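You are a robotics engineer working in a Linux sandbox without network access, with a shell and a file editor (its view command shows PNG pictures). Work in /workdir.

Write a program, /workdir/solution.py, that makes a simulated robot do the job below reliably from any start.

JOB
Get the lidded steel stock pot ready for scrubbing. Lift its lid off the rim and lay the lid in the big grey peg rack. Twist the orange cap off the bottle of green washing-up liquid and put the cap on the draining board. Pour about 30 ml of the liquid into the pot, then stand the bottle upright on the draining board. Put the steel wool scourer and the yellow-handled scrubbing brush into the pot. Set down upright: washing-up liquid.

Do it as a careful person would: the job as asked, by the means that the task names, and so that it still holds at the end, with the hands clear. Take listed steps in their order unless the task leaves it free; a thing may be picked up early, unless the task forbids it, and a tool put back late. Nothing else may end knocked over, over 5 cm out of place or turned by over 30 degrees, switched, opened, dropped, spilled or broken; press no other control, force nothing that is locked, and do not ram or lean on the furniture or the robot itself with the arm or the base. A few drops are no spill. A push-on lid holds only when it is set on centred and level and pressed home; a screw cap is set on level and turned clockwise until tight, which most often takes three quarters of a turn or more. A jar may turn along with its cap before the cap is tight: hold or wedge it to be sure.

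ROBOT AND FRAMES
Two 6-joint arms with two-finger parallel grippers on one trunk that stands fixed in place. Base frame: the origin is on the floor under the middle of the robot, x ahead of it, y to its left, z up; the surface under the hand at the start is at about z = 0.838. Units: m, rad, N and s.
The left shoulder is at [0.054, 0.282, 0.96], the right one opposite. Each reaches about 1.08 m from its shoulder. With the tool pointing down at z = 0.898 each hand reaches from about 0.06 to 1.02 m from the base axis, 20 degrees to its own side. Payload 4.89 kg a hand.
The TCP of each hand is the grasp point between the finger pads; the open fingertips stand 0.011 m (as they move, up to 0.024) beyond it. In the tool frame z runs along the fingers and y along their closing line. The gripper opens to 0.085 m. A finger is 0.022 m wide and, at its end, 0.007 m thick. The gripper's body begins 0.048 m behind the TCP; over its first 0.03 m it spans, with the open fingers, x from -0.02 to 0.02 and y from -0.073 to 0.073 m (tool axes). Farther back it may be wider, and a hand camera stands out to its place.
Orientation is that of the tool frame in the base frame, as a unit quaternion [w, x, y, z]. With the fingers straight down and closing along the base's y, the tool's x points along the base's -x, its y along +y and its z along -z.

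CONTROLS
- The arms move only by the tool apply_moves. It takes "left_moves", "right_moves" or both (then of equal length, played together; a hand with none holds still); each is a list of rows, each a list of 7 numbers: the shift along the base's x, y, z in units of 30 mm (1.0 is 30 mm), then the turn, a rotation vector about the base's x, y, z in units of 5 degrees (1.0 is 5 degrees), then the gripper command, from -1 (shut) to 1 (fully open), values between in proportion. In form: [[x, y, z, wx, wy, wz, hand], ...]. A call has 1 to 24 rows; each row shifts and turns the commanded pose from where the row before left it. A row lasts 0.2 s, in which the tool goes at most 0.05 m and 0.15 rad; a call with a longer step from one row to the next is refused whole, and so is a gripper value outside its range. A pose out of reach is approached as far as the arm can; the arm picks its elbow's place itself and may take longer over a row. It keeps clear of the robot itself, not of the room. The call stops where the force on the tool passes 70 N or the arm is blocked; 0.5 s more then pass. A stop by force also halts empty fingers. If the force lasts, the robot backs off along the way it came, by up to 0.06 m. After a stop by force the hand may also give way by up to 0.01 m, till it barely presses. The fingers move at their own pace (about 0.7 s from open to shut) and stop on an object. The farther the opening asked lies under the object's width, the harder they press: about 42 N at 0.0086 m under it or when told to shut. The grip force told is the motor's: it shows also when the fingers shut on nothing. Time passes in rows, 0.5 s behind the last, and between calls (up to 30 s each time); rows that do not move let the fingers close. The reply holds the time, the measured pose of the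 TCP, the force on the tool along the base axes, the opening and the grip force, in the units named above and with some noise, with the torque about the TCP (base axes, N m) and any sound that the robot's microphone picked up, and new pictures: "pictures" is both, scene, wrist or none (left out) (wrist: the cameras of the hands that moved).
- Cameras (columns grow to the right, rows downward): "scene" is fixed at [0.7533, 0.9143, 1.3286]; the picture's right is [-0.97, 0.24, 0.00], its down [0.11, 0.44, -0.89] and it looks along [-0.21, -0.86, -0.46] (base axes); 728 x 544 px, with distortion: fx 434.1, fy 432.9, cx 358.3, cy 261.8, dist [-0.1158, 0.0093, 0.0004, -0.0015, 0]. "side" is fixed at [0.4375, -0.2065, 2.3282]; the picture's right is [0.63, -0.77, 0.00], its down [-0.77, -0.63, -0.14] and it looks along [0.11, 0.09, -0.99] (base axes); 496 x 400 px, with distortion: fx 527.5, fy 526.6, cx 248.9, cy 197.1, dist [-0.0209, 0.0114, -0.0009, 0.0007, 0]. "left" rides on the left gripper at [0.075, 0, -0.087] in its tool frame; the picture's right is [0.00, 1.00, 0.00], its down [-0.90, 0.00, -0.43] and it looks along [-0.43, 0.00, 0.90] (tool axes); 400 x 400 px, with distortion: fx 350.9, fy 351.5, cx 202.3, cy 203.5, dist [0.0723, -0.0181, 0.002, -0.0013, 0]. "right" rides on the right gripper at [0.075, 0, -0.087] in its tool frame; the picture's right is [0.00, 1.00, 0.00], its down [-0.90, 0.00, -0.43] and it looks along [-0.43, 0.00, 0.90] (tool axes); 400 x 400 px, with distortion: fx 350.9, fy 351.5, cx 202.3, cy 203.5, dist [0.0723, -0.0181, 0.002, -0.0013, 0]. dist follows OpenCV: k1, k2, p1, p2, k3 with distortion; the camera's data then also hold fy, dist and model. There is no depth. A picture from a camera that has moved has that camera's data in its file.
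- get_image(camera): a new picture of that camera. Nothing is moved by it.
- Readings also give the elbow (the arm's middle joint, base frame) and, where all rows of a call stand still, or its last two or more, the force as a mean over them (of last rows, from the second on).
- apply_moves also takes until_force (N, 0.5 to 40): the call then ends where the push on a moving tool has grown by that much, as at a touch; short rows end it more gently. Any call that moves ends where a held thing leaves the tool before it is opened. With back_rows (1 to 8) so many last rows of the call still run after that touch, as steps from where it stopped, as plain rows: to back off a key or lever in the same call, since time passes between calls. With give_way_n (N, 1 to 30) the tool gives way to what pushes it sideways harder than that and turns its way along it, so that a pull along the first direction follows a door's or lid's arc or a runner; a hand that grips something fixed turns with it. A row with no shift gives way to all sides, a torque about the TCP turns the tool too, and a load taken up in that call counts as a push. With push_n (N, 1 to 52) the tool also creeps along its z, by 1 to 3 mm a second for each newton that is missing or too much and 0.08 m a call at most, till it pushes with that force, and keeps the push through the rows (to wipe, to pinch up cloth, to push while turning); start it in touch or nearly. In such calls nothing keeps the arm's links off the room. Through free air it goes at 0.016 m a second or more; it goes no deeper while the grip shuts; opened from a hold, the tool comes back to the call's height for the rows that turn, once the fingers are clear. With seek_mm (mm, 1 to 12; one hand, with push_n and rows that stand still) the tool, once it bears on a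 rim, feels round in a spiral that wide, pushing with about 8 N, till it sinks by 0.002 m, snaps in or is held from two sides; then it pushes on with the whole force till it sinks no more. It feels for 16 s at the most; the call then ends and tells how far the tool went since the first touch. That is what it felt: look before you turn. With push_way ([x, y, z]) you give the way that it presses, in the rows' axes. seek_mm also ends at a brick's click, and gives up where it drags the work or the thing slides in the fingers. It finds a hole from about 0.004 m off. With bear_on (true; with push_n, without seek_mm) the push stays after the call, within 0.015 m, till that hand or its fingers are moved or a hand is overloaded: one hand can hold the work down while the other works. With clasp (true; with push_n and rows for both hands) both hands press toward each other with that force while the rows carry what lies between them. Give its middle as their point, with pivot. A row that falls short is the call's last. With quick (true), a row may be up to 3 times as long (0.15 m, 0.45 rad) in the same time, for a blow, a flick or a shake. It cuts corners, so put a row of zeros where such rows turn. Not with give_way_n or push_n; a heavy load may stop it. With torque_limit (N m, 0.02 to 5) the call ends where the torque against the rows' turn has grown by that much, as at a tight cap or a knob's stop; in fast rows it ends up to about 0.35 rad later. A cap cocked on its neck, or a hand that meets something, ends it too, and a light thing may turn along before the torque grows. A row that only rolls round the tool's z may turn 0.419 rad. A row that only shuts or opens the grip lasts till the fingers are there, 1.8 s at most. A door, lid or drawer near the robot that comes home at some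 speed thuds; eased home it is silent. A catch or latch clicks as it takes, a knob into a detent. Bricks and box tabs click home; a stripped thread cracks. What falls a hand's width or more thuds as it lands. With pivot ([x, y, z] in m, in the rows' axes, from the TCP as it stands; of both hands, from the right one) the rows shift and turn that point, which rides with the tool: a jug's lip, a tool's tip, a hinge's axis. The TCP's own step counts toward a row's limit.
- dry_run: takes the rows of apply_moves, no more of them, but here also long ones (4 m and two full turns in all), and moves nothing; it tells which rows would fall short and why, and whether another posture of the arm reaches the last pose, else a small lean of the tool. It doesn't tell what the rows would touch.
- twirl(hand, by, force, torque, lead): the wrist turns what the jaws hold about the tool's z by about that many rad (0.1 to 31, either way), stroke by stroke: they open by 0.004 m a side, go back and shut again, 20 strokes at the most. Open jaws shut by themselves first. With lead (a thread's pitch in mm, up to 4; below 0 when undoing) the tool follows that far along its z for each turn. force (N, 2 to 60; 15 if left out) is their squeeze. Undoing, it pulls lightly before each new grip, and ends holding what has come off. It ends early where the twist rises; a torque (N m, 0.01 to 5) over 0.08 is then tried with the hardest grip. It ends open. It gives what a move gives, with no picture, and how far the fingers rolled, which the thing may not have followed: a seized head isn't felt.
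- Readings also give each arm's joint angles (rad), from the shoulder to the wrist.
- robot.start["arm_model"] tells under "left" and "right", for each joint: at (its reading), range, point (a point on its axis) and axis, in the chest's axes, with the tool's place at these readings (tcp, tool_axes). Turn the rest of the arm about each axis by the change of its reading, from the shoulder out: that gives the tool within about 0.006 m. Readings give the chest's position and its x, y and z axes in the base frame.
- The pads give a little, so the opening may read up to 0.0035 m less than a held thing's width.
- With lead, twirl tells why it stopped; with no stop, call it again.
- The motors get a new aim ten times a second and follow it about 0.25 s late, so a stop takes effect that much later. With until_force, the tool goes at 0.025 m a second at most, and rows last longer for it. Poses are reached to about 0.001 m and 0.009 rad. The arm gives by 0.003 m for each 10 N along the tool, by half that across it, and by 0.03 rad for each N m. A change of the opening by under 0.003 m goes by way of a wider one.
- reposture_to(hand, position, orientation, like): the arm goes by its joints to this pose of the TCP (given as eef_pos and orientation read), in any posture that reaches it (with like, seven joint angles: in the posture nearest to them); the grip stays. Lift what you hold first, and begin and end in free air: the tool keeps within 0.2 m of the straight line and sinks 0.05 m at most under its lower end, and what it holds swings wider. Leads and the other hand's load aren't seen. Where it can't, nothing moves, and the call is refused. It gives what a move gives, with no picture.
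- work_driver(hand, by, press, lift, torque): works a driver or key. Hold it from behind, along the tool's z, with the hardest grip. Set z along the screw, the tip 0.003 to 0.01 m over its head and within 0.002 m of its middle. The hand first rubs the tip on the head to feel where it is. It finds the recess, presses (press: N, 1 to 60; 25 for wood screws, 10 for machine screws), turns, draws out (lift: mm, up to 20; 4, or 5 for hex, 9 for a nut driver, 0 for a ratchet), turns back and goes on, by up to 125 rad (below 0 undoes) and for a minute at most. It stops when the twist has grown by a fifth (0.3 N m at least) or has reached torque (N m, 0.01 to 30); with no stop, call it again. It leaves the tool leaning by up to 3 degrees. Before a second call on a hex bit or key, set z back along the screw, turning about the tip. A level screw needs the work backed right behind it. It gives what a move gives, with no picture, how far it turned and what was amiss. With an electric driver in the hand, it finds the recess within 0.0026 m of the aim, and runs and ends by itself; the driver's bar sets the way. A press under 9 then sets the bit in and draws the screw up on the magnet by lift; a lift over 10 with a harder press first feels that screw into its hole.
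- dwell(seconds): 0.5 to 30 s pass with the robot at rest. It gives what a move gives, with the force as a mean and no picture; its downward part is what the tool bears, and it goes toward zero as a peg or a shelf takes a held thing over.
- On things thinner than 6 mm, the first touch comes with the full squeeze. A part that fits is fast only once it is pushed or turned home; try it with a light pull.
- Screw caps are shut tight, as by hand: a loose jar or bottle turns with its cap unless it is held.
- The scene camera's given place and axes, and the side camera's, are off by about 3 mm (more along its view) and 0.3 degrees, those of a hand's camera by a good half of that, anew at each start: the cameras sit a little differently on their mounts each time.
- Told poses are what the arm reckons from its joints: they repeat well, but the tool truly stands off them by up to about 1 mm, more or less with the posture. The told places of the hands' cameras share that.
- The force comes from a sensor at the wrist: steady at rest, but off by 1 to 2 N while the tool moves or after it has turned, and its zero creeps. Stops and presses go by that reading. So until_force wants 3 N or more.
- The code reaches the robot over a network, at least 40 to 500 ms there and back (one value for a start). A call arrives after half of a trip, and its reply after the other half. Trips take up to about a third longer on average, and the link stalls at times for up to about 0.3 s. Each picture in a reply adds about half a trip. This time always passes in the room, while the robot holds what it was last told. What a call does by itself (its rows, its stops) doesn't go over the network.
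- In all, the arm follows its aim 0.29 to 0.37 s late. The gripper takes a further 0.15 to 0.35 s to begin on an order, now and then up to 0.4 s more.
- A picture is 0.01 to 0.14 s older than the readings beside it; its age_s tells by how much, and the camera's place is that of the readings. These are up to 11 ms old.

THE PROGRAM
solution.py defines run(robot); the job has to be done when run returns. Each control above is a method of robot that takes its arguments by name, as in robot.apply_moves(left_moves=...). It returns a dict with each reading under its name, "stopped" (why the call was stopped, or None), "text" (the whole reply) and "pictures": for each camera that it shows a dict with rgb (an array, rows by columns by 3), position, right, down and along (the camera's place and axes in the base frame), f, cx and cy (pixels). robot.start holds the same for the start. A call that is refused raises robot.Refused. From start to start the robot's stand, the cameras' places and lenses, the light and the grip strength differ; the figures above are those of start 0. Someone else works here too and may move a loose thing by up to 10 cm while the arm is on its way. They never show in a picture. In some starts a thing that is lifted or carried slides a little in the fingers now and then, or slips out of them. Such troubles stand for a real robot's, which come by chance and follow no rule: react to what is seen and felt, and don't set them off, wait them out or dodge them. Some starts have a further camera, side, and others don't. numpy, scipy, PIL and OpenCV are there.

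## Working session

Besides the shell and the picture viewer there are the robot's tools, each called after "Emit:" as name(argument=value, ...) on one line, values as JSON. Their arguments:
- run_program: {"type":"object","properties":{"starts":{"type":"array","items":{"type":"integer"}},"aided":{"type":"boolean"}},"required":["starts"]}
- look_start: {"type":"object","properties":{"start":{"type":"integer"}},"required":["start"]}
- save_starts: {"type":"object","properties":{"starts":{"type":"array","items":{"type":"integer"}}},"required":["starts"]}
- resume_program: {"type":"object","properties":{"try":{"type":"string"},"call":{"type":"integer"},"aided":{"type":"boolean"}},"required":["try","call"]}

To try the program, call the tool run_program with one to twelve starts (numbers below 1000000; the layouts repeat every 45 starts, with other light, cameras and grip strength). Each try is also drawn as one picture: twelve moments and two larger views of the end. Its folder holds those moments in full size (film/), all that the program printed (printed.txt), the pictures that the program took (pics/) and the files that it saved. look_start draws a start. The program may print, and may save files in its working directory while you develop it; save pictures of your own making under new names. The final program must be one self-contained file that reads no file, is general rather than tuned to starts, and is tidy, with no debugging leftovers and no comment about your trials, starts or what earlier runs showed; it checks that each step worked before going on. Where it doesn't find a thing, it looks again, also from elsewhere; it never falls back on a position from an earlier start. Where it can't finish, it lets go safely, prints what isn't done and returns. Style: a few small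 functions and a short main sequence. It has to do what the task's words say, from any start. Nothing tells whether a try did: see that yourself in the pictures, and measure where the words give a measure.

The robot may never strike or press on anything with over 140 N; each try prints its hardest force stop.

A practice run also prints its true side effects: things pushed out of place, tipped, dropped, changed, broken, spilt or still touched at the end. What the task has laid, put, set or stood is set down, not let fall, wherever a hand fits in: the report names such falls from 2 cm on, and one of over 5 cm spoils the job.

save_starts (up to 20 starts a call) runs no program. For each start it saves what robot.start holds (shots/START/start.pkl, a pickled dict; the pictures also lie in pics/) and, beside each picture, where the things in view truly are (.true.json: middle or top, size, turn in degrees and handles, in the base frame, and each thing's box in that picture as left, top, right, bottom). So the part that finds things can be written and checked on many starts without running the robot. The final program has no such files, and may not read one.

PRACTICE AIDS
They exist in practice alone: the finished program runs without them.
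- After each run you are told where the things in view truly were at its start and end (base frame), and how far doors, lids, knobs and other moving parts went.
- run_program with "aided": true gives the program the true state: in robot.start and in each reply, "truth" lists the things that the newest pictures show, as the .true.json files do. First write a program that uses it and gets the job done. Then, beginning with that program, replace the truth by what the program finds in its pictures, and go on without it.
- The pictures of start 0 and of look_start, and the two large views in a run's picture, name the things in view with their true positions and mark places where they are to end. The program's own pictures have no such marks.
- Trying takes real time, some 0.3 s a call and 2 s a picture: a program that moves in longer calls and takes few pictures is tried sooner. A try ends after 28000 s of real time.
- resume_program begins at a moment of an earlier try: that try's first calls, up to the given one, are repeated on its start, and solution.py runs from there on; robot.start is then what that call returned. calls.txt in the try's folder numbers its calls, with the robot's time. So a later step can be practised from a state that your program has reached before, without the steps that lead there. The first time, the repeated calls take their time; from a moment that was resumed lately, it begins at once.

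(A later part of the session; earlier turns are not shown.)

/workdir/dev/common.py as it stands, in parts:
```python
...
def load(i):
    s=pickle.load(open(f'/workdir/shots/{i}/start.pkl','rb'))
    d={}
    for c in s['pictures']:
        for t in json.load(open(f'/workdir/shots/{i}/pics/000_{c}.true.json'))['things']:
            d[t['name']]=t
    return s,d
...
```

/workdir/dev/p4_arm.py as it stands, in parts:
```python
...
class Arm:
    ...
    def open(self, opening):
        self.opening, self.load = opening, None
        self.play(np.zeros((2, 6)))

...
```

```bash
cd /workdir/dev; ./lg 013_start11 remove_cap end | head -120
```

```text
[27 45.0] ===== remove_cap real 76
[28 49.1] mv l [0.6271, 0.2114, 1.1295] F [1.3, 3.5, -3.4] gap 0.0847  
[29 50.7] mv l [0.6263, 0.211, 0.9851] F [2.0, 3.3, -3.3] gap 0.0847  
[30 50.7] FIND bottle ok 0.75 [0.6294 0.0636 0.84  ] yaw 0.0 tilt 0.0
[31 52.1] mv l [0.6295, 0.214, 0.9853] F [1.0, 3.4, -3.3] gap 0.0847  
[32 52.1] FIND bottle ok 0.75 [0.6292 0.0635 0.84  ] yaw 0.0 tilt 0.0
[33 52.1] LEVEL 0.1105
[34 54.3] mv l [0.6291, 0.1353, 0.9224] F [1.4, 4.2, -3.1] gap 0.0847  
[35 58.7] mv l [0.6288, 0.0649, 0.9216] F [0.0, 0.1, -0.3] gap 0.0847  
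[36 60.9] mv l [0.6289, 0.0649, 0.9219] F [-0.6, 0.2, 0.2] gap 0.053  
[37 62.5] mv r [0.3209, -0.3298, 1.2006] F [-0.3, -0.2, 0.8] gap 0.0503  
[38 65.9] mv r [0.6286, 0.0642, 1.1408] F [-0.2, 0.9, 0.1] gap 0.0503  
[39 65.9] FIND cap ok 0.97 [0.6258 0.0616 1.071 ] yaw 0.0 tilt 0.0
[40 67.2] mv r [0.6259, 0.0618, 1.1406] F [0.5, 0.4, 0.7] gap 0.0503  
[41 67.2] FIND cap ok 0.96 [0.6259 0.0619 1.071 ] yaw 0.0 tilt 0.0
[42 71.6] mv r [0.6257, 0.0614, 1.0785] F [-0.8, 0.6, 0.3] gap 0.0503  
[43 96.3]   TRUE lid [0.629, 0.06, 1.079] -90.0 0
[43 96.3] twirl r [0.6292, 0.0604, 1.0872] F [-4.6, -2.2, 1.5] gap 0.0323 STOP it has come off its thread and is still held NOTE fingers rolled: -6.283 | strokes: 3
[44 97.7] mv r [0.6292, 0.0604, 1.0872] F [-4.5, -2.8, 1.1] gap 0.0323  
[45 100.9]   TRUE lid [0.629, 0.06, 1.124] -90.0 0
[45 100.9] mv r [0.6291, 0.0602, 1.1323] F [-0.2, 0.3, 0.8] gap 0.0323  
[46 103.3]   TRUE lid [0.581, 0.06, 1.124] -150.0 0
[46 103.3] mv r [0.581, 0.0599, 1.132] F [0.2, 0.6, 0.0] gap 0.0323  
[47 105.7]   TRUE lid [0.534, 0.058, 1.124] 149.0 1
[47 105.7] mv r [0.5338, 0.0582, 1.1317] F [2.1, 1.9, -0.7] gap 0.0323  
[48 108.1]   TRUE lid [0.487, 0.057, 1.125] 89.0 1
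[48 108.1] mv r [0.4868, 0.057, 1.1325] F [4.3, 2.8, -1.3] gap 0.0323  
[48 108.1] INJECT DROP ('cap', 'r')
[49 109.7]   TRUE lid [0.486, 0.057, 0.985] 89.0 1
[49 109.7] mv r [0.4859, 0.0566, 0.9928] F [4.1, 3.1, -1.6] gap 0.0323  
[50 111.3] mv r [0.4859, 0.0567, 0.9928] F [4.2, 2.5, -1.4] gap 0.0452  NOTE heard: thud, thud, thud
[51 113.3] mv r [0.4859, 0.0567, 0.9929] F [4.2, 3.1, -1.1] gap 0.0  
[51 113.3] TROUBLE the cap is not in the fingers
[52 115.0] dwell l [0.6289, 0.0649, 0.9219] F [-0.4, 0.2, 0.4] gap 0.053  
[53 116.8] mv r [0.4859, 0.0567, 0.9929] F [4.7, 2.3, -1.3] gap 0.05  
[54 122.2] mv r [0.4859, 0.0569, 1.0821] F [-0.5, 0.3, -0.9] gap 0.05  
[55 123.4] mv r [0.4864, 0.057, 1.1298] F [-0.3, 0.8, -1.4] gap 0.05  
[56 126.4] mv r [0.3197, -0.3291, 1.1999] F [-1.0, 1.1, -0.8] gap 0.05  
[57 128.1] dwell l [0.6288, 0.0649, 0.9219] F [-0.5, 0.6, -0.2] gap 0.053  
[58 129.7] mv l [0.6289, 0.065, 0.9219] F [-0.1, -0.2, -0.3] gap 0.0847  
[59 135.1]   TRUE lid [0.488, 0.295, 0.561] -90.0 180
[59 135.1] mv l [0.6293, 0.1501, 0.9518] F [0.3, 0.0, 0.0] gap 0.0847  
[60 136.9] mv l [0.6288, 0.1507, 1.1302] F [0.0, 0.3, 0.3] gap 0.0847  
[61 140.8] mv l [0.4996, 0.3391, 1.2199] F [-0.8, -3.9, 3.8] gap 0.0847  
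[62 143.9] mv r [0.486, 0.0567, 1.1301] F [-0.6, -0.2, -0.6] gap 0.05  
[63 145.7] mv r [0.4869, 0.0572, 0.9633] F [-0.7, 0.6, -0.9] gap 0.05  
[64 145.7] FIND cap MISS 0.45 [0.4541 0.1832 0.853 ] yaw 0.0 tilt 0.0
[65 147.9] mv r [0.4868, 0.057, 1.1299] F [-1.0, 1.0, -1.4] gap 0.05  
[66 149.3] mv r [0.4066, 0.0569, 1.1294] F [-0.8, -0.3, -0.7] gap 0.05  
[67 150.9] mv r [0.4058, 0.057, 0.983] F [-0.5, 1.3, -0.2] gap 0.05  
[68 150.9] FIND cap ok 0.75 [ 0.3111 -0.0332  0.853 ] yaw 0.0 tilt 0.0
[69 152.8] mv r [0.4058, 0.0574, 1.1298] F [-0.7, 0.3, -1.0] gap 0.05  
[70 155.8] mv r [0.32, -0.3291, 1.2004] F [-0.4, 0.5, -0.3] gap 0.05  
[71 159.6] mv l [0.6289, 0.213, 1.1302] F [0.3, -0.1, -0.1] gap 0.0847  
[72 161.3] mv l [0.6293, 0.2137, 0.9842] F [0.0, 0.0, 0.4] gap 0.0847  
[73 161.3] FIND bottle ok 0.75 [0.6281 0.0636 0.84  ] yaw 0.0 tilt 0.0
[74 162.6] mv l [0.6282, 0.2131, 0.9853] F [0.2, 0.1, 0.6] gap 0.0847  
[75 162.6] FIND bottle ok 0.75 [0.6284 0.063  0.84  ] yaw 0.0 tilt 0.0
[76 162.6] LEVEL 0.1107
[77 164.7] mv l [0.6281, 0.1354, 0.9224] F [0.7, 0.3, 0.2] gap 0.0847  
[78 169.2] mv l [0.6286, 0.0657, 0.9226] F [-0.2, -0.2, 0.1] gap 0.0847  
[79 171.4] mv l [0.6287, 0.0657, 0.9227] F [-0.2, -0.5, 0.1] gap 0.053  
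[80 172.6] mv r [0.3203, -0.3291, 1.2006] F [-1.7, 0.5, -0.9] gap 0.05  
[81 176.0] mv r [0.6276, 0.0628, 1.1401] F [-1.7, -0.5, -0.8] gap 0.05  
[82 176.0] FIND cap MISS 0.23 [0.6241 0.0618 1.071 ] yaw 0.0 tilt 0.0
[83 177.7] mv r [0.5489, 0.0624, 1.1611] F [-0.2, 0.6, 0.1] gap 0.05  
[84 177.7] FIND cap MISS 0.16 [0.6222 0.0611 1.071 ] yaw 0.0 tilt 0.0
[85 179.6] mv r [0.6642, 0.1046, 1.1608] F [-1.1, 0.2, 0.2] gap 0.05  
[85 179.6] TROUBLE the right hand fell short: out of reach
[86 181.3] dwell l [0.6286, 0.0656, 0.9227] F [-0.3, -1.0, 0.6] gap 0.053  
[87 185.1] mv r [0.3195, -0.329, 1.1999] F [-1.2, 1.4, -0.4] gap 0.05  
[88 186.7] dwell l [0.6285, 0.0656, 0.9227] F [-0.4, 0.2, 0.1] gap 0.053  
[89 187.9]   TRUE washing-up liquid [0.626, 0.057, 1.019] -91.0 1
[89 187.9] mv l [0.6263, 0.0636, 0.9808] F [0.3, -0.1, -5.0] gap 0.053  
[90 192.1]   TRUE washing-up liquid [0.626, 0.058, 0.96] -91.0 0
[90 192.1] mv l [0.6266, 0.0635, 0.9226] F [-0.1, 0.0, -3.3] gap 0.053 STOP  18 (left hand): TOUCH
[91 193.7] mv l [0.6266, 0.0634, 0.9226] F [0.1, 0.3, 0.1] gap 0.0847  
[92 199.1] mv l [0.6261, 0.1487, 0.9524] F [-0.2, -0.1, 0.0] gap 0.0847  
[93 200.9] mv l [0.6263, 0.1483, 1.1304] F [-0.2, 0.0, 0.0] gap 0.0847  
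[94 204.7] mv l [0.4997, 0.3405, 1.2208] F [-1.4, -3.7, 3.8] gap 0.0847  
[95 208.6] mv r [0.487, 0.056, 1.1294] F [-1.0, 0.3, -0.9] gap 0.05  
[96 211.3] mv r [0.4864, 0.058, 0.963] F [-0.7, 0.2, 0.0] gap 0.05  
[97 211.3] FIND cap MISS 0.49 [0.4528 0.1834 0.853 ] yaw 0.0 tilt 0.0
[98 213.4] mv r [0.4867, 0.0575, 1.1299] F [-0.7, 0.2, -0.2] gap 0.05  
[99 214.8] mv r [0.4066, 0.0578, 1.1296] F [-0.7, 1.4, -0.2] gap 0.05  
[100 216.4] mv r [0.4059, 0.0569, 0.9833] F [-0.7, 0.8, -0.6] gap 0.05  
[101 216.4] FIND cap ok 0.65 [ 0.311  -0.0339  0.853 ] yaw 0.0 tilt 0.0
[102 218.3] mv r [0.4058, 0.0571, 1.1304] F [-0.8, 0.9, -1.4] gap 0.05  
[103 221.5] mv r [0.32, -0.3293, 1.1996] F [-0.3, 1.3, -0.7] gap 0.05  
[104 225.3] mv l [0.63, 0.2125, 1.1287] F [-0.1, 0.1, 0.0] gap 0.0847  
[105 226.9] mv l [0.6273, 0.2125, 0.985] F [0.1, 0.3, 0.0] gap 0.0847  
[106 226.9] FIND bottle ok 0.75 [0.6257 0.0614 0.84  ] yaw 0.0 tilt 0.0
[107 228.3] mv l [0.626, 0.2121, 0.9856] F [-0.2, 0.2, 0.2] gap 0.0847  
[108 228.3] FIND bottle ok 0.75 [0.626  0.0609 0.84  ] yaw 0.0 tilt 0.0
[109 228.3] LEVEL 0.1107
[110 230.3] mv l [0.6255, 0.1326, 0.9219] F [0.1, 0.2, 0.7] gap 0.0847  
[111 234.7] mv l [0.6262, 0.0632, 0.9216] F [-0.2, -0.1, 0.1] gap 0.0847  
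[112 237.3] mv l [0.6262, 0.0632, 0.9217] F [-0.2, 0.4, -0.2] gap 0.053  
[113 238.6] mv r [0.3203, -0.3294, 1.1995] F [-0.5, 0.9, -0.3] gap 0.05  
[114 242.0] mv r [0.6257, 0.0606, 1.1412] F [-0.9, 0.6, -0.1] gap 0.05  
[115 242.0] FIND cap MISS 0.23 [0.622  0.0594 1.071 ] yaw 0.0 tilt 0.0
[116 243.7] mv r [0.546, 0.06, 1.161] F [0.0, 0.6, 0.3] gap 0.05  
[117 243.7] FIND cap MISS 0.16 [0.6199 0.0587 1.071 ] yaw 0.0 tilt 0.0
[118 245.7] mv r [0.6634, 0.1031, 1.1606] F [-1.4, 0.6, -0.4] gap 0.05  
[118 245.7] TROUBLE the right hand fell short: out of reach
[119 247.3] dwell l [0.6259, 0.0628, 0.9217] F [-1.2, -0.8, 0.9] gap 0.053  
[120 251.1] mv r [0.3201, -0.3299, 1.1993] F [-0.8, 1.1, 0.1] gap 0.05  
[121 252.8] dwell l [0.6259, 0.0629, 0.9217] F [-0.6, 1.4, 0.1] gap 0.053  
[122 254.6] mv l [0.626, 0.0629, 0.9217] F [-0.3, 0.4, -0.1] gap 0.0847  
[123 259.9] mv l [0.6258, 0.1472, 0.9516] F [0.1, -0.4, -0.4] gap 0.0847  
[124 261.8] mv l [0.6254, 0.148, 1.1295] F [-0.3, -0.4, -0.1] gap 0.0847  
[125 265.6] mv l [0.4997, 0.3394, 1.2198] F [-1.2, -4.2, 3.3] gap 0.0847  
[126 268.6] mv r [0.4866, 0.0578, 1.13] F [-1.2, 0.3, -0.3] gap 0.05  
[127 270.4] mv r [0.4861, 0.0572, 0.9635] F [-1.3, 0.4, -0.2] gap 0.05  
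[128 270.4] FIND cap MISS 0.52 [0.454  0.1839 0.853 ] yaw 0.0 tilt 0.0
[129 272.5] mv r [0.4858, 0.057, 1.1299] F [-1.2, 0.3, -0.4] gap 0.05  
[130 273.7] mv r [0.4067, 0.0574, 1.1296] F [-1.1, 0.1, -0.9] gap 0.05  
[131 275.3] mv r [0.4056, 0.0567, 0.9831] F [-1.4, 1.2, 0.9] gap 0.05  
[132 275.3] FIND cap ok 0.84 [ 0.3107 -0.0314  0.853 ] yaw 0.0 tilt 0.0
[133 277.2] mv r [0.406, 0.0571, 1.13] F [-1.0, 0.4, -0.9] gap 0.05  
```

```bash
cd /workdir/dev; ./lg 013_start9 pour fetch | head -60; echo ...; ./lg 013_start9 put_brush end | head -100
```

```text
[58 118.6] ===== pour real 218
[59 120.1] mv l [0.6329, 0.1616, 1.1307] F [-0.2, -0.8, -1.0] gap 0.0852  
[60 123.8] mv l [0.6208, 0.3212, 1.1308] F [1.1, -2.7, -4.4] gap 0.0852  
[61 125.2] mv l [0.6213, 0.3221, 0.9949] F [0.8, -2.5, -4.5] gap 0.0852  
[62 125.2] FIND open pot ok 0.82 [0.5998 0.316  0.7455] yaw 0.0 tilt 3.1
[63 129.7] mv l [0.6211, 0.322, 1.131] F [1.2, -3.5, -5.5] gap 0.0852  
[64 133.4] mv l [0.6319, 0.1613, 1.129] F [0.2, -0.2, -0.8] gap 0.0852  
[65 134.9] mv l [0.6319, 0.1609, 0.9854] F [0.2, -0.4, 0.0] gap 0.0852  
[66 134.9] FIND bottle ok 0.74 [0.6336 0.0101 0.84  ] yaw 0.0 tilt 0.0
[67 136.1] mv l [0.6334, 0.1602, 0.9852] F [0.1, -0.9, -0.6] gap 0.0852  
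[68 136.1] FIND bottle ok 0.74 [0.634  0.0102 0.84  ] yaw 0.0 tilt 0.0
[69 136.1] LEVEL 0.112
[70 137.8] mv l [0.6341, 0.0822, 0.9216] F [-0.4, -0.1, 0.3] gap 0.0852  
[71 142.1] mv l [0.6339, 0.0122, 0.9217] F [0.4, 0.4, -1.2] gap 0.0852  
[72 143.9]   TRUE washing-up liquid [0.634, 0.009, 0.96] -88.0 0
[72 143.9] mv l [0.6337, 0.0121, 0.9218] F [0.7, -0.2, -0.4] gap 0.0533  
[72 143.9] INJECT DROP ('bottle', 'l')
[73 145.2]   TRUE washing-up liquid [0.634, 0.009, 0.998] -88.0 0
[73 145.2] mv l [0.6335, 0.0119, 0.9599] F [-0.1, -0.9, -5.8] gap 0.0533  
[74 146.7]   TRUE washing-up liquid [0.63, 0.006, 0.96] -92.0 0
[74 146.7] mv l [0.6336, 0.0119, 0.96] F [-0.1, -0.4, -0.5] gap 0.0655  
[75 148.6]   TRUE washing-up liquid [0.634, 0.006, 0.961] -92.0 2
[75 148.6] mv l [0.6333, 0.0121, 0.9603] F [-0.1, -0.3, -0.4] gap 0.0552  
[75 148.6] TROUBLE the left hand fell short: out of reach
[76 150.2] dwell l [0.6333, 0.0121, 0.9603] F [-0.9, 0.0, -0.7] gap 0.0552  
[77 151.0] mv r [0.3202, -0.3297, 1.2002] F [0.0, 0.3, -0.2] gap 0.0499  
[78 152.6] dwell l [0.6333, 0.0121, 0.9603] F [0.2, 0.0, -0.6] gap 0.0552  
[79 153.8]   TRUE washing-up liquid [0.636, 0.003, 0.982] -91.0 2
[79 153.8] mv l [0.6364, 0.0095, 0.9815] F [0.3, -0.2, -5.8] gap 0.0552  
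[80 155.9]   TRUE washing-up liquid [0.636, 0.003, 0.961] -91.0 2
[80 155.9] mv l [0.6362, 0.0093, 0.9601] F [0.3, -0.3, -2.0] gap 0.0552 STOP  8 (left hand): TOUCH
[81 157.6]   TRUE washing-up liquid [0.633, 0.003, 0.96] -92.0 0
[81 157.6] mv l [0.6361, 0.0093, 0.9601] F [0.2, -0.3, 0.9] gap 0.0852  
[82 162.9] mv l [0.6361, 0.0947, 0.9905] F [0.3, -0.7, -0.6] gap 0.0852  
[83 164.4] mv l [0.6364, 0.0951, 1.1294] F [0.1, 0.4, -0.8] gap 0.0852  
[84 168.1] mv l [0.4996, 0.3391, 1.2199] F [1.1, -3.0, -4.9] gap 0.0852  
[85 171.7] mv l [0.6353, 0.1606, 1.1302] F [-0.2, 0.2, 0.3] gap 0.0852  
[86 173.2] mv l [0.6337, 0.1603, 0.9843] F [0.1, 0.2, 0.3] gap 0.0852  
[87 173.2] FIND bottle ok 0.74 [0.6363 0.0029 0.84  ] yaw 0.0 tilt 0.0
[88 174.3] mv l [0.6365, 0.1533, 0.9856] F [-0.2, 0.4, -0.3] gap 0.0852  
[89 174.3] FIND bottle ok 0.74 [0.6354 0.0028 0.84  ] yaw 0.0 tilt 0.0
[90 174.3] LEVEL 0.1123
[91 176.2] mv l [0.6361, 0.1528, 1.1299] F [0.0, 0.1, -0.8] gap 0.0852  
[92 179.9] mv l [0.6008, 0.3163, 1.1296] F [1.0, -1.9, -5.1] gap 0.0852  
[93 181.4] mv l [0.5988, 0.3157, 0.9957] F [1.1, -1.7, -4.8] gap 0.0852  
[94 181.4] FIND open pot ok 0.79 [0.5988 0.316  0.7462] yaw -0.1 tilt 3.2
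[95 185.0] mv l [0.5993, 0.316, 1.1299] F [1.0, -1.8, -5.1] gap 0.0852  
[96 188.8] mv l [0.6358, 0.1525, 1.1301] F [-0.1, 0.5, -0.4] gap 0.0852  
[97 190.3] mv l [0.6349, 0.1526, 0.9847] F [0.4, 0.5, 0.3] gap 0.0852  
[98 190.3] FIND bottle ok 0.74 [0.6361 0.0024 0.84  ] yaw 0.0 tilt 0.0
[99 191.4] mv l [0.636, 0.1532, 0.9848] F [-0.2, 1.0, 0.2] gap 0.0852  
[100 191.4] FIND bottle ok 0.74 [0.6353 0.0033 0.84  ] yaw 0.0 tilt 0.0
[101 191.4] LEVEL 0.1121
[102 193.3] mv l [0.6354, 0.0744, 0.9223] F [0.3, 0.6, 0.3] gap 0.0852  
[103 197.6] mv l [0.6355, 0.0061, 0.9227] F [-0.2, 0.3, -0.7] gap 0.0852  
[104 199.6]   TRUE washing-up liquid [0.635, 0.003, 0.96] -90.0 0
[104 199.6] mv l [0.6353, 0.0061, 0.9229] F [-0.6, -0.4, 3.0] gap 0.0533  
[105 201.7]   TRUE washing-up liquid [0.636, 0.003, 1.05] -90.0 0
[105 201.7] mv l [0.6357, 0.0066, 1.0124] F [0.1, -0.4, -5.3] gap 0.0533  
[106 201.7] FIND pot's rim ok 0.51 [0.6021 0.313  0.7462] yaw -0.1 tilt 3.2
...
[177 321.8] ===== put_brush real 602
[178 324.0] mv l [0.5991, 0.3157, 0.9953] F [0.3, 0.9, -0.6] gap 0.0763  
[179 324.0] FIND open pot ok 0.84 [0.5989 0.3159 0.746 ] yaw -0.2 tilt 3.3
[180 328.9] mv l [0.5991, 0.3157, 0.9952] F [0.0, 1.3, -0.6] gap 0.0451  
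[181 330.4] mv l [0.5992, 0.3153, 1.1307] F [0.5, 1.3, -1.3] gap 0.0451  
[182 333.4] mv l [0.4237, 0.0403, 1.1292] F [-0.6, 7.5, 2.5] gap 0.0451  
[183 334.9] mv l [0.4247, 0.0405, 1.0378] F [-0.9, 7.5, 2.6] gap 0.0451  
[184 334.9] FIND brush ok 0.87 [0.4243 0.0384 0.84  ] yaw -88.3 tilt 0.0
[185 336.1] mv l [0.4242, 0.0386, 1.0382] F [-1.0, 6.8, 1.8] gap 0.0451  
[186 336.1] FIND brush ok 0.87 [0.4244 0.0385 0.84  ] yaw -88.3 tilt 0.0
[187 337.6] mv l [0.4244, 0.0385, 0.968] F [-0.9, 7.0, 2.9] gap 0.0451  
[188 337.6] FIND brush ok 0.90 [0.4247 0.038  0.84  ] yaw -88.6 tilt 0.0
[189 341.3] mv l [0.4246, 0.0384, 0.914] F [-0.3, 0.2, -0.2] gap 0.0451  
[190 343.2]   TRUE scrubbing brush [0.425, 0.029, 0.882] -89.0 0
[190 343.2] mv l [0.4246, 0.0384, 0.9141] F [-0.2, 0.0, 0.4] gap 0.0257  
[190 343.2] INJECT DROP ('brush', 'l')
[191 344.5]   TRUE scrubbing brush [0.425, 0.03, 0.942] -89.0 0
[191 344.5] mv l [0.4244, 0.0386, 0.9736] F [0.0, 0.2, -1.8] gap 0.0257  
[192 346.0]   TRUE scrubbing brush [0.425, 0.029, 0.882] -88.0 0
[192 346.0] mv l [0.4244, 0.0386, 0.9737] F [0.1, 0.1, -0.4] gap 0.0377  
[193 347.9] mv l [0.4244, 0.0386, 0.9736] F [0.0, 0.5, -0.2] gap 0.0  
[193 347.9] TROUBLE the brush is not in the fingers
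[194 349.4] dwell l [0.4244, 0.0386, 0.9736] F [-0.1, 0.1, -0.2] gap 0.0  
[195 350.3] mv r [0.3201, -0.3296, 1.1999] F [-0.2, 2.0, -0.9] gap 0.0451  
[196 351.9] dwell l [0.4244, 0.0386, 0.9736] F [0.1, 0.2, -0.8] gap 0.0  
[197 353.6] mv l [0.4244, 0.0386, 0.9736] F [0.0, 0.0, -0.6] gap 0.0449  
[198 358.8] mv l [0.4239, 0.0383, 1.0633] F [-0.3, 0.4, -0.4] gap 0.0449  
[199 359.9] mv l [0.4241, 0.0382, 1.1296] F [-0.2, -0.3, -0.5] gap 0.0449  
[200 363.0] mv l [0.5, 0.3411, 1.2201] F [0.8, -6.2, -2.5] gap 0.0449  
[201 364.5] mv l [0.5988, 0.3151, 1.1299] F [0.9, -5.4, -2.2] gap 0.0449  
[202 366.0] mv l [0.5992, 0.3163, 0.9958] F [0.7, -5.9, -2.7] gap 0.0449  
[203 366.0] FIND brush MISS -1.00 [0.6081 0.3212 0.5603] yaw -0.2 tilt 3.3
[204 367.6] mv l [0.5991, 0.3162, 1.1298] F [0.8, -5.8, -3.6] gap 0.0449  
[205 368.9] mv l [0.5184, 0.3164, 1.1302] F [1.2, -5.9, -3.2] gap 0.0449  
[206 370.2] mv l [0.5198, 0.3156, 1.0153] F [0.7, -5.8, -2.6] gap 0.0449  
[207 370.2] FIND brush MISS -1.00 [0.6081 0.3212 0.5603] yaw -0.2 tilt 3.3
[208 371.6] mv l [0.5193, 0.3156, 1.1303] F [0.2, -4.8, -3.5] gap 0.0449  
[209 373.1] mv l [0.6592, 0.3656, 1.1308] F [0.7, -5.7, -2.2] gap 0.0449  
[210 374.4] mv l [0.6583, 0.3666, 1.0154] F [1.3, -5.4, -2.8] gap 0.0449  
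[211 374.4] FIND brush MISS -1.00 [0.6081 0.3212 0.5603] yaw -0.2 tilt 3.3
[212 375.8] mv l [0.6581, 0.3662, 1.1296] F [1.3, -5.6, -3.1] gap 0.0449  
[213 377.3] mv l [0.5691, 0.2655, 1.1297] F [0.9, -4.9, -3.0] gap 0.0449  
[214 378.6] mv l [0.5691, 0.2664, 1.0362] F [0.7, -5.6, -2.9] gap 0.0449  
[215 378.6] FIND brush MISS -1.00 [0.6081 0.3212 0.5603] yaw -0.2 tilt 3.3
[215 378.6] TROUBLE the brush is not to be seen
[216 380.3] dwell l [0.5692, 0.2664, 1.0361] F [1.2, -5.7, -2.5] gap 0.0449  
[217 381.2] mv r [0.3199, -0.3297, 1.2] F [1.6, 1.5, -1.8] gap 0.0451  
[218 382.7] dwell l [0.5691, 0.2664, 1.0361] F [1.1, -5.3, -3.0] gap 0.0449  
[219 388.0] mv l [0.5924, 0.2657, 1.1242] F [-0.5, 0.0, -0.4] gap 0.0449  
[220 388.9] mv l [0.5919, 0.2658, 1.1297] F [-0.1, -0.1, -1.0] gap 0.0449  
[221 390.4] mv l [0.5, 0.3409, 1.2204] F [0.0, 0.0, 0.2] gap 0.0449  
[222 391.9] mv l [0.5987, 0.3149, 1.1301] F [-0.2, -0.3, 0.3] gap 0.0449  
[223 393.4] mv l [0.5994, 0.3162, 0.9959] F [-0.2, 0.8, 0.1] gap 0.0449  
[224 393.4] FIND open pot ok 0.83 [0.5982 0.3161 0.7461] yaw -0.3 tilt 3.1
[225 397.5] mv l [0.5994, 0.3161, 0.9958] F [-0.5, 0.7, 0.3] gap 0.0449  
[226 399.0] mv l [0.5989, 0.3162, 1.13] F [0.1, 0.1, -0.6] gap 0.0449  
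[227 402.0] mv l [0.4254, 0.0401, 1.1295] F [-0.9, 6.1, 3.4] gap 0.0449  
[228 403.3] mv l [0.4248, 0.0404, 1.0386] F [-0.8, 6.2, 4.1] gap 0.0449  
[229 403.3] FIND brush ok 0.88 [0.4275 0.0383 0.84  ] yaw -88.0 tilt 0.0
[230 404.6] mv l [0.4269, 0.0378, 1.0377] F [-1.3, 6.2, 2.9] gap 0.0449  
[231 404.6] FIND brush ok 0.87 [0.4276 0.0383 0.84  ] yaw -88.7 tilt 0.0
[232 405.9] mv l [0.4277, 0.0384, 0.9679] F [-0.8, 5.5, 3.6] gap 0.0449  
[233 405.9] FIND brush ok 0.90 [0.4271 0.0382 0.84  ] yaw -88.4 tilt 0.0
[234 410.0] mv l [0.4282, 0.038, 0.913] F [0.4, 0.2, 0.1] gap 0.0449  
[235 411.9]   TRUE scrubbing brush [0.428, 0.03, 0.882] -89.0 0
[235 411.9] mv l [0.4279, 0.0386, 0.9134] F [1.0, 1.0, -0.3] gap 0.0257  
[236 413.8]   TRUE scrubbing brush [0.429, 0.03, 1.002] -89.0 0
[236 413.8] mv l [0.4286, 0.0387, 1.0333] F [0.4, 0.2, -2.5] gap 0.0257  
[237 413.8] FIND pot's rim ok 0.55 [0.6007 0.3142 0.7461] yaw -0.3 tilt 3.1
[238 417.2]   TRUE scrubbing brush [0.598, 0.342, 1.006] 0.0 3
[238 417.2] mv l [0.5904, 0.3409, 1.038] F [0.8, -7.0, -4.9] gap 0.0257  
[239 418.9]   TRUE scrubbing brush [0.607, 0.346, 0.823] 0.0 3
[239 418.9] mv l [0.5991, 0.3446, 0.8547] F [0.9, -6.1, -4.0] gap 0.0257  
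[240 424.4]   TRUE scrubbing brush [0.612, 0.349, 0.727] 0.0 3
[240 424.4] mv l [0.6045, 0.3476, 0.7592] F [0.5, -0.1, -1.4] gap 0.0257  
[241 429.9]   TRUE scrubbing brush [0.617, 0.351, 0.631] 0.0 3
[241 429.9] mv l [0.6089, 0.35, 0.6628] F [0.2, 0.2, -0.9] gap 0.0257  
[242 432.0]   TRUE scrubbing brush [0.618, 0.351, 0.609] 0.0 3
[242 432.0] mv l [0.6107, 0.3503, 0.641] F [0.2, -0.4, -2.4] gap 0.0257 STOP  8 (left hand): TOUCH
[243 433.7]   TRUE scrubbing brush [0.617, 0.352, 0.602] 0.0 3
[243 433.7] mv l [0.6105, 0.3503, 0.641] F [0.1, -0.2, -1.0] gap 0.0456  
[244 434.8] mv l [0.6119, 0.3499, 0.6813] F [-0.1, -0.4, -1.9] gap 0.0456  
[245 436.7] mv l [0.6004, 0.3448, 0.9014] F [0.5, -0.3, -0.9] gap 0.0456  
[246 437.9] mv l [0.5983, 0.3167, 0.9959] F [-0.4, 0.4, -1.5] gap 0.0456  
[247 437.9] FIND brush ok 0.92 [0.6103 0.3522 0.5604] yaw -0.2 tilt 3.1
[247 437.9] ===== end real 772
```

```bash
cd /workdir/dev; cat slides.py; for s in 1 2 10 12; do python slides.py 013_start$s; done
```

```text
import re,sys,glob,numpy as np
for f in sorted(glob.glob(f'/workdir/runs/{sys.argv[1]}*/log.txt')):
    W={};held={};out=[]
    for l in open(f):
        m=re.match(r'\[(\d+) ([\d.]+)\]\s+TRUE (.*) \[(.*)\] (\S+) (\S+)',l)
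        if m: W[m[3]]=(np.array(eval(m[4])),float(m[5]),float(m[6]));continue
        m=re.match(r'\[(\d+) ([\d.]+)\] mv (\w) \[(.*?)\].* gap ([\d.-]+)',l)
        if not m: continue
        h,p,g,t=m[3],np.array(eval(m[4])),float(m[5]),float(m[2])
        if h in held:
            n,d0,a0,g0,t0,z0=held[h];d=np.linalg.norm(W[n][0]-p);a=W[n][2]
            if g>g0+.008: del held[h];continue
            if abs(d-d0)>.004 or (abs(a-a0)>3.5 and (n!='washing-up liquid' or max(a,a0)<40)) or abs(g-g0)>.002:
                out.append(f'{n[-6:]}/{h}#{m[1]} +{t-t0:.0f}s dz{p[2]-z0:.2f} d{(d-d0)*1e3:+.0f} a{a0:.0f}>{a:.0f} g{(g-g0)*1e3:+.0f}')
            held[h]=(n,d,a,g,t0,z0)
            if g<.005: del held[h]
        else:
            for n,w in(('stock pot lid',.0408),('washing-up liquid',.054),('lid',.0324),('scrubbing brush',.023),('steel wool scourer',.064)):
                if n in W and np.linalg.norm(W[n][0]-p)<.05 and abs(g-w)<.0035: held[h]=(n,np.linalg.norm(W[n][0]-p),W[n][2],g,t,p[2])
    print(f.split('/')[-2],' | '.join(out))
013_start1 courer/l#136 +11s dz-0.06 d+3 a2>4 g-3 |  brush/l#162 +7s dz0.13 d+6 a0>4 g+0
013_start10 liquid/l#73 +2s dz0.09 d-5 a0>0 g-0
013_start11 
013_start12  brush/r#100 +9s dz0.11 d+0 a2>6 g-1 |  brush/l#159 +6s dz0.13 d+4 a0>3 g+0
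013_start13 
013_start2  brush/r#100 +9s dz0.12 d-1 a1>21 g-4
013_start10 liquid/l#73 +2s dz0.09 d-5 a0>0 g-0
013_start12  brush/r#100 +9s dz0.11 d+0 a2>6 g-1 |  brush/l#159 +6s dz0.13 d+4 a0>3 g+0
```

```bash
cd /workdir/runs; nproc; free -g | head -2; ls 00[2-8]_start0; grep -il ' ml' 00*/printed.txt 00*/*.txt 01[01]*/*.txt 2>/dev/null | head; 
```

```text
2
               total        used        free      shared  buff/cache   available
Mem:               3           0           3           0           0           3
002_start0:
calls.txt
film
film.png
pics
printed.txt
solution.py

003_start0:
calls.txt
film
film.png
pics
printed.txt
solution.py

004_start0:
calls.txt
film
film.png
pics
printed.txt
solution.py

005_start0:
calls.txt
film
film.png
pics
printed.txt
solution.py

006_start0:
calls.txt
film
film.png
pics
printed.txt
solution.py

007_start0:
calls.txt
film
film.png
pics
printed.txt
solution.py

008_start0:
calls.txt
film
film.png
pics
printed.txt
solution.py
011_start1/printed.txt
011_start2/printed.txt
011_start3/printed.txt
```

```bash
cd /workdir; python - <<'E'
import json,glob
f=sorted(glob.glob('shots/0/pics/*.true.json'));print(f)
for t in json.load(open(f[2])) if isinstance(json.load(open(f[2])),list) else [json.load(open(f[2]))]:
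    s=str(t)
    if 'liquid' in s or 'stock pot' in s: print(s[:900])
E
wc -l dev/e?.py
```

```text
['shots/0/pics/000_left.true.json', 'shots/0/pics/000_right.true.json', 'shots/0/pics/000_scene.true.json', 'shots/0/pics/000_side.true.json']
{'time_s': 0.0, 'things': [{'name': 'stock pot lid', 'centre': [0.596, 0.313, 0.768], 'size': [0.245, 0.245, 0.06], 'yaw': -90.0, 'tilt': 3, 'foot_top_z': [0.728, 0.808], 'handles': [[0.594, 0.312, 0.792]], 'box': [300, 347, 431, 436]}, {'name': 'grey peg rack', 'top': [0.634, -0.316, 0.852], 'size': [0.45, 0.45], 'yaw': -90.0}, {'name': 'washing-up liquid', 'centre': [0.63, 0.01, 0.96], 'size': [0.086, 0.057, 0.241], 'yaw': -90.0, 'tilt': 0, 'foot_top_z': [0.84, 1.081], 'box': [304, 183, 333, 279]}, {'name': 'stock pot', 'centre': [0.604, 0.317, 0.65], 'size': [0.308, 0.243, 0.191], 'yaw': 0.0, 'tilt': 3, 'foot_top_z': [0.543, 0.757], 'handles': [[0.751, 0.315, 0.723], [0.451, 0.315, 0.707]], 'box': [282, 379, 441, 502]}, {'name': 'draining board', 'top': [0.64, -0.25, 0.84], 'size': [0.6, 0.44], 'yaw': -90.0}, {'name': 'steel wool scourer', 'centre': [0.8, 0.01, 0.854], 'size': [0.112,
   23 dev/e1.py
   17 dev/e2.py
   27 dev/e3.py
   22 dev/e4.py
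   25 dev/e5.py
   27 dev/e6.py
   41 dev/e7.py
  123 dev/e8.py
    6 dev/ed.py
  311 total
```

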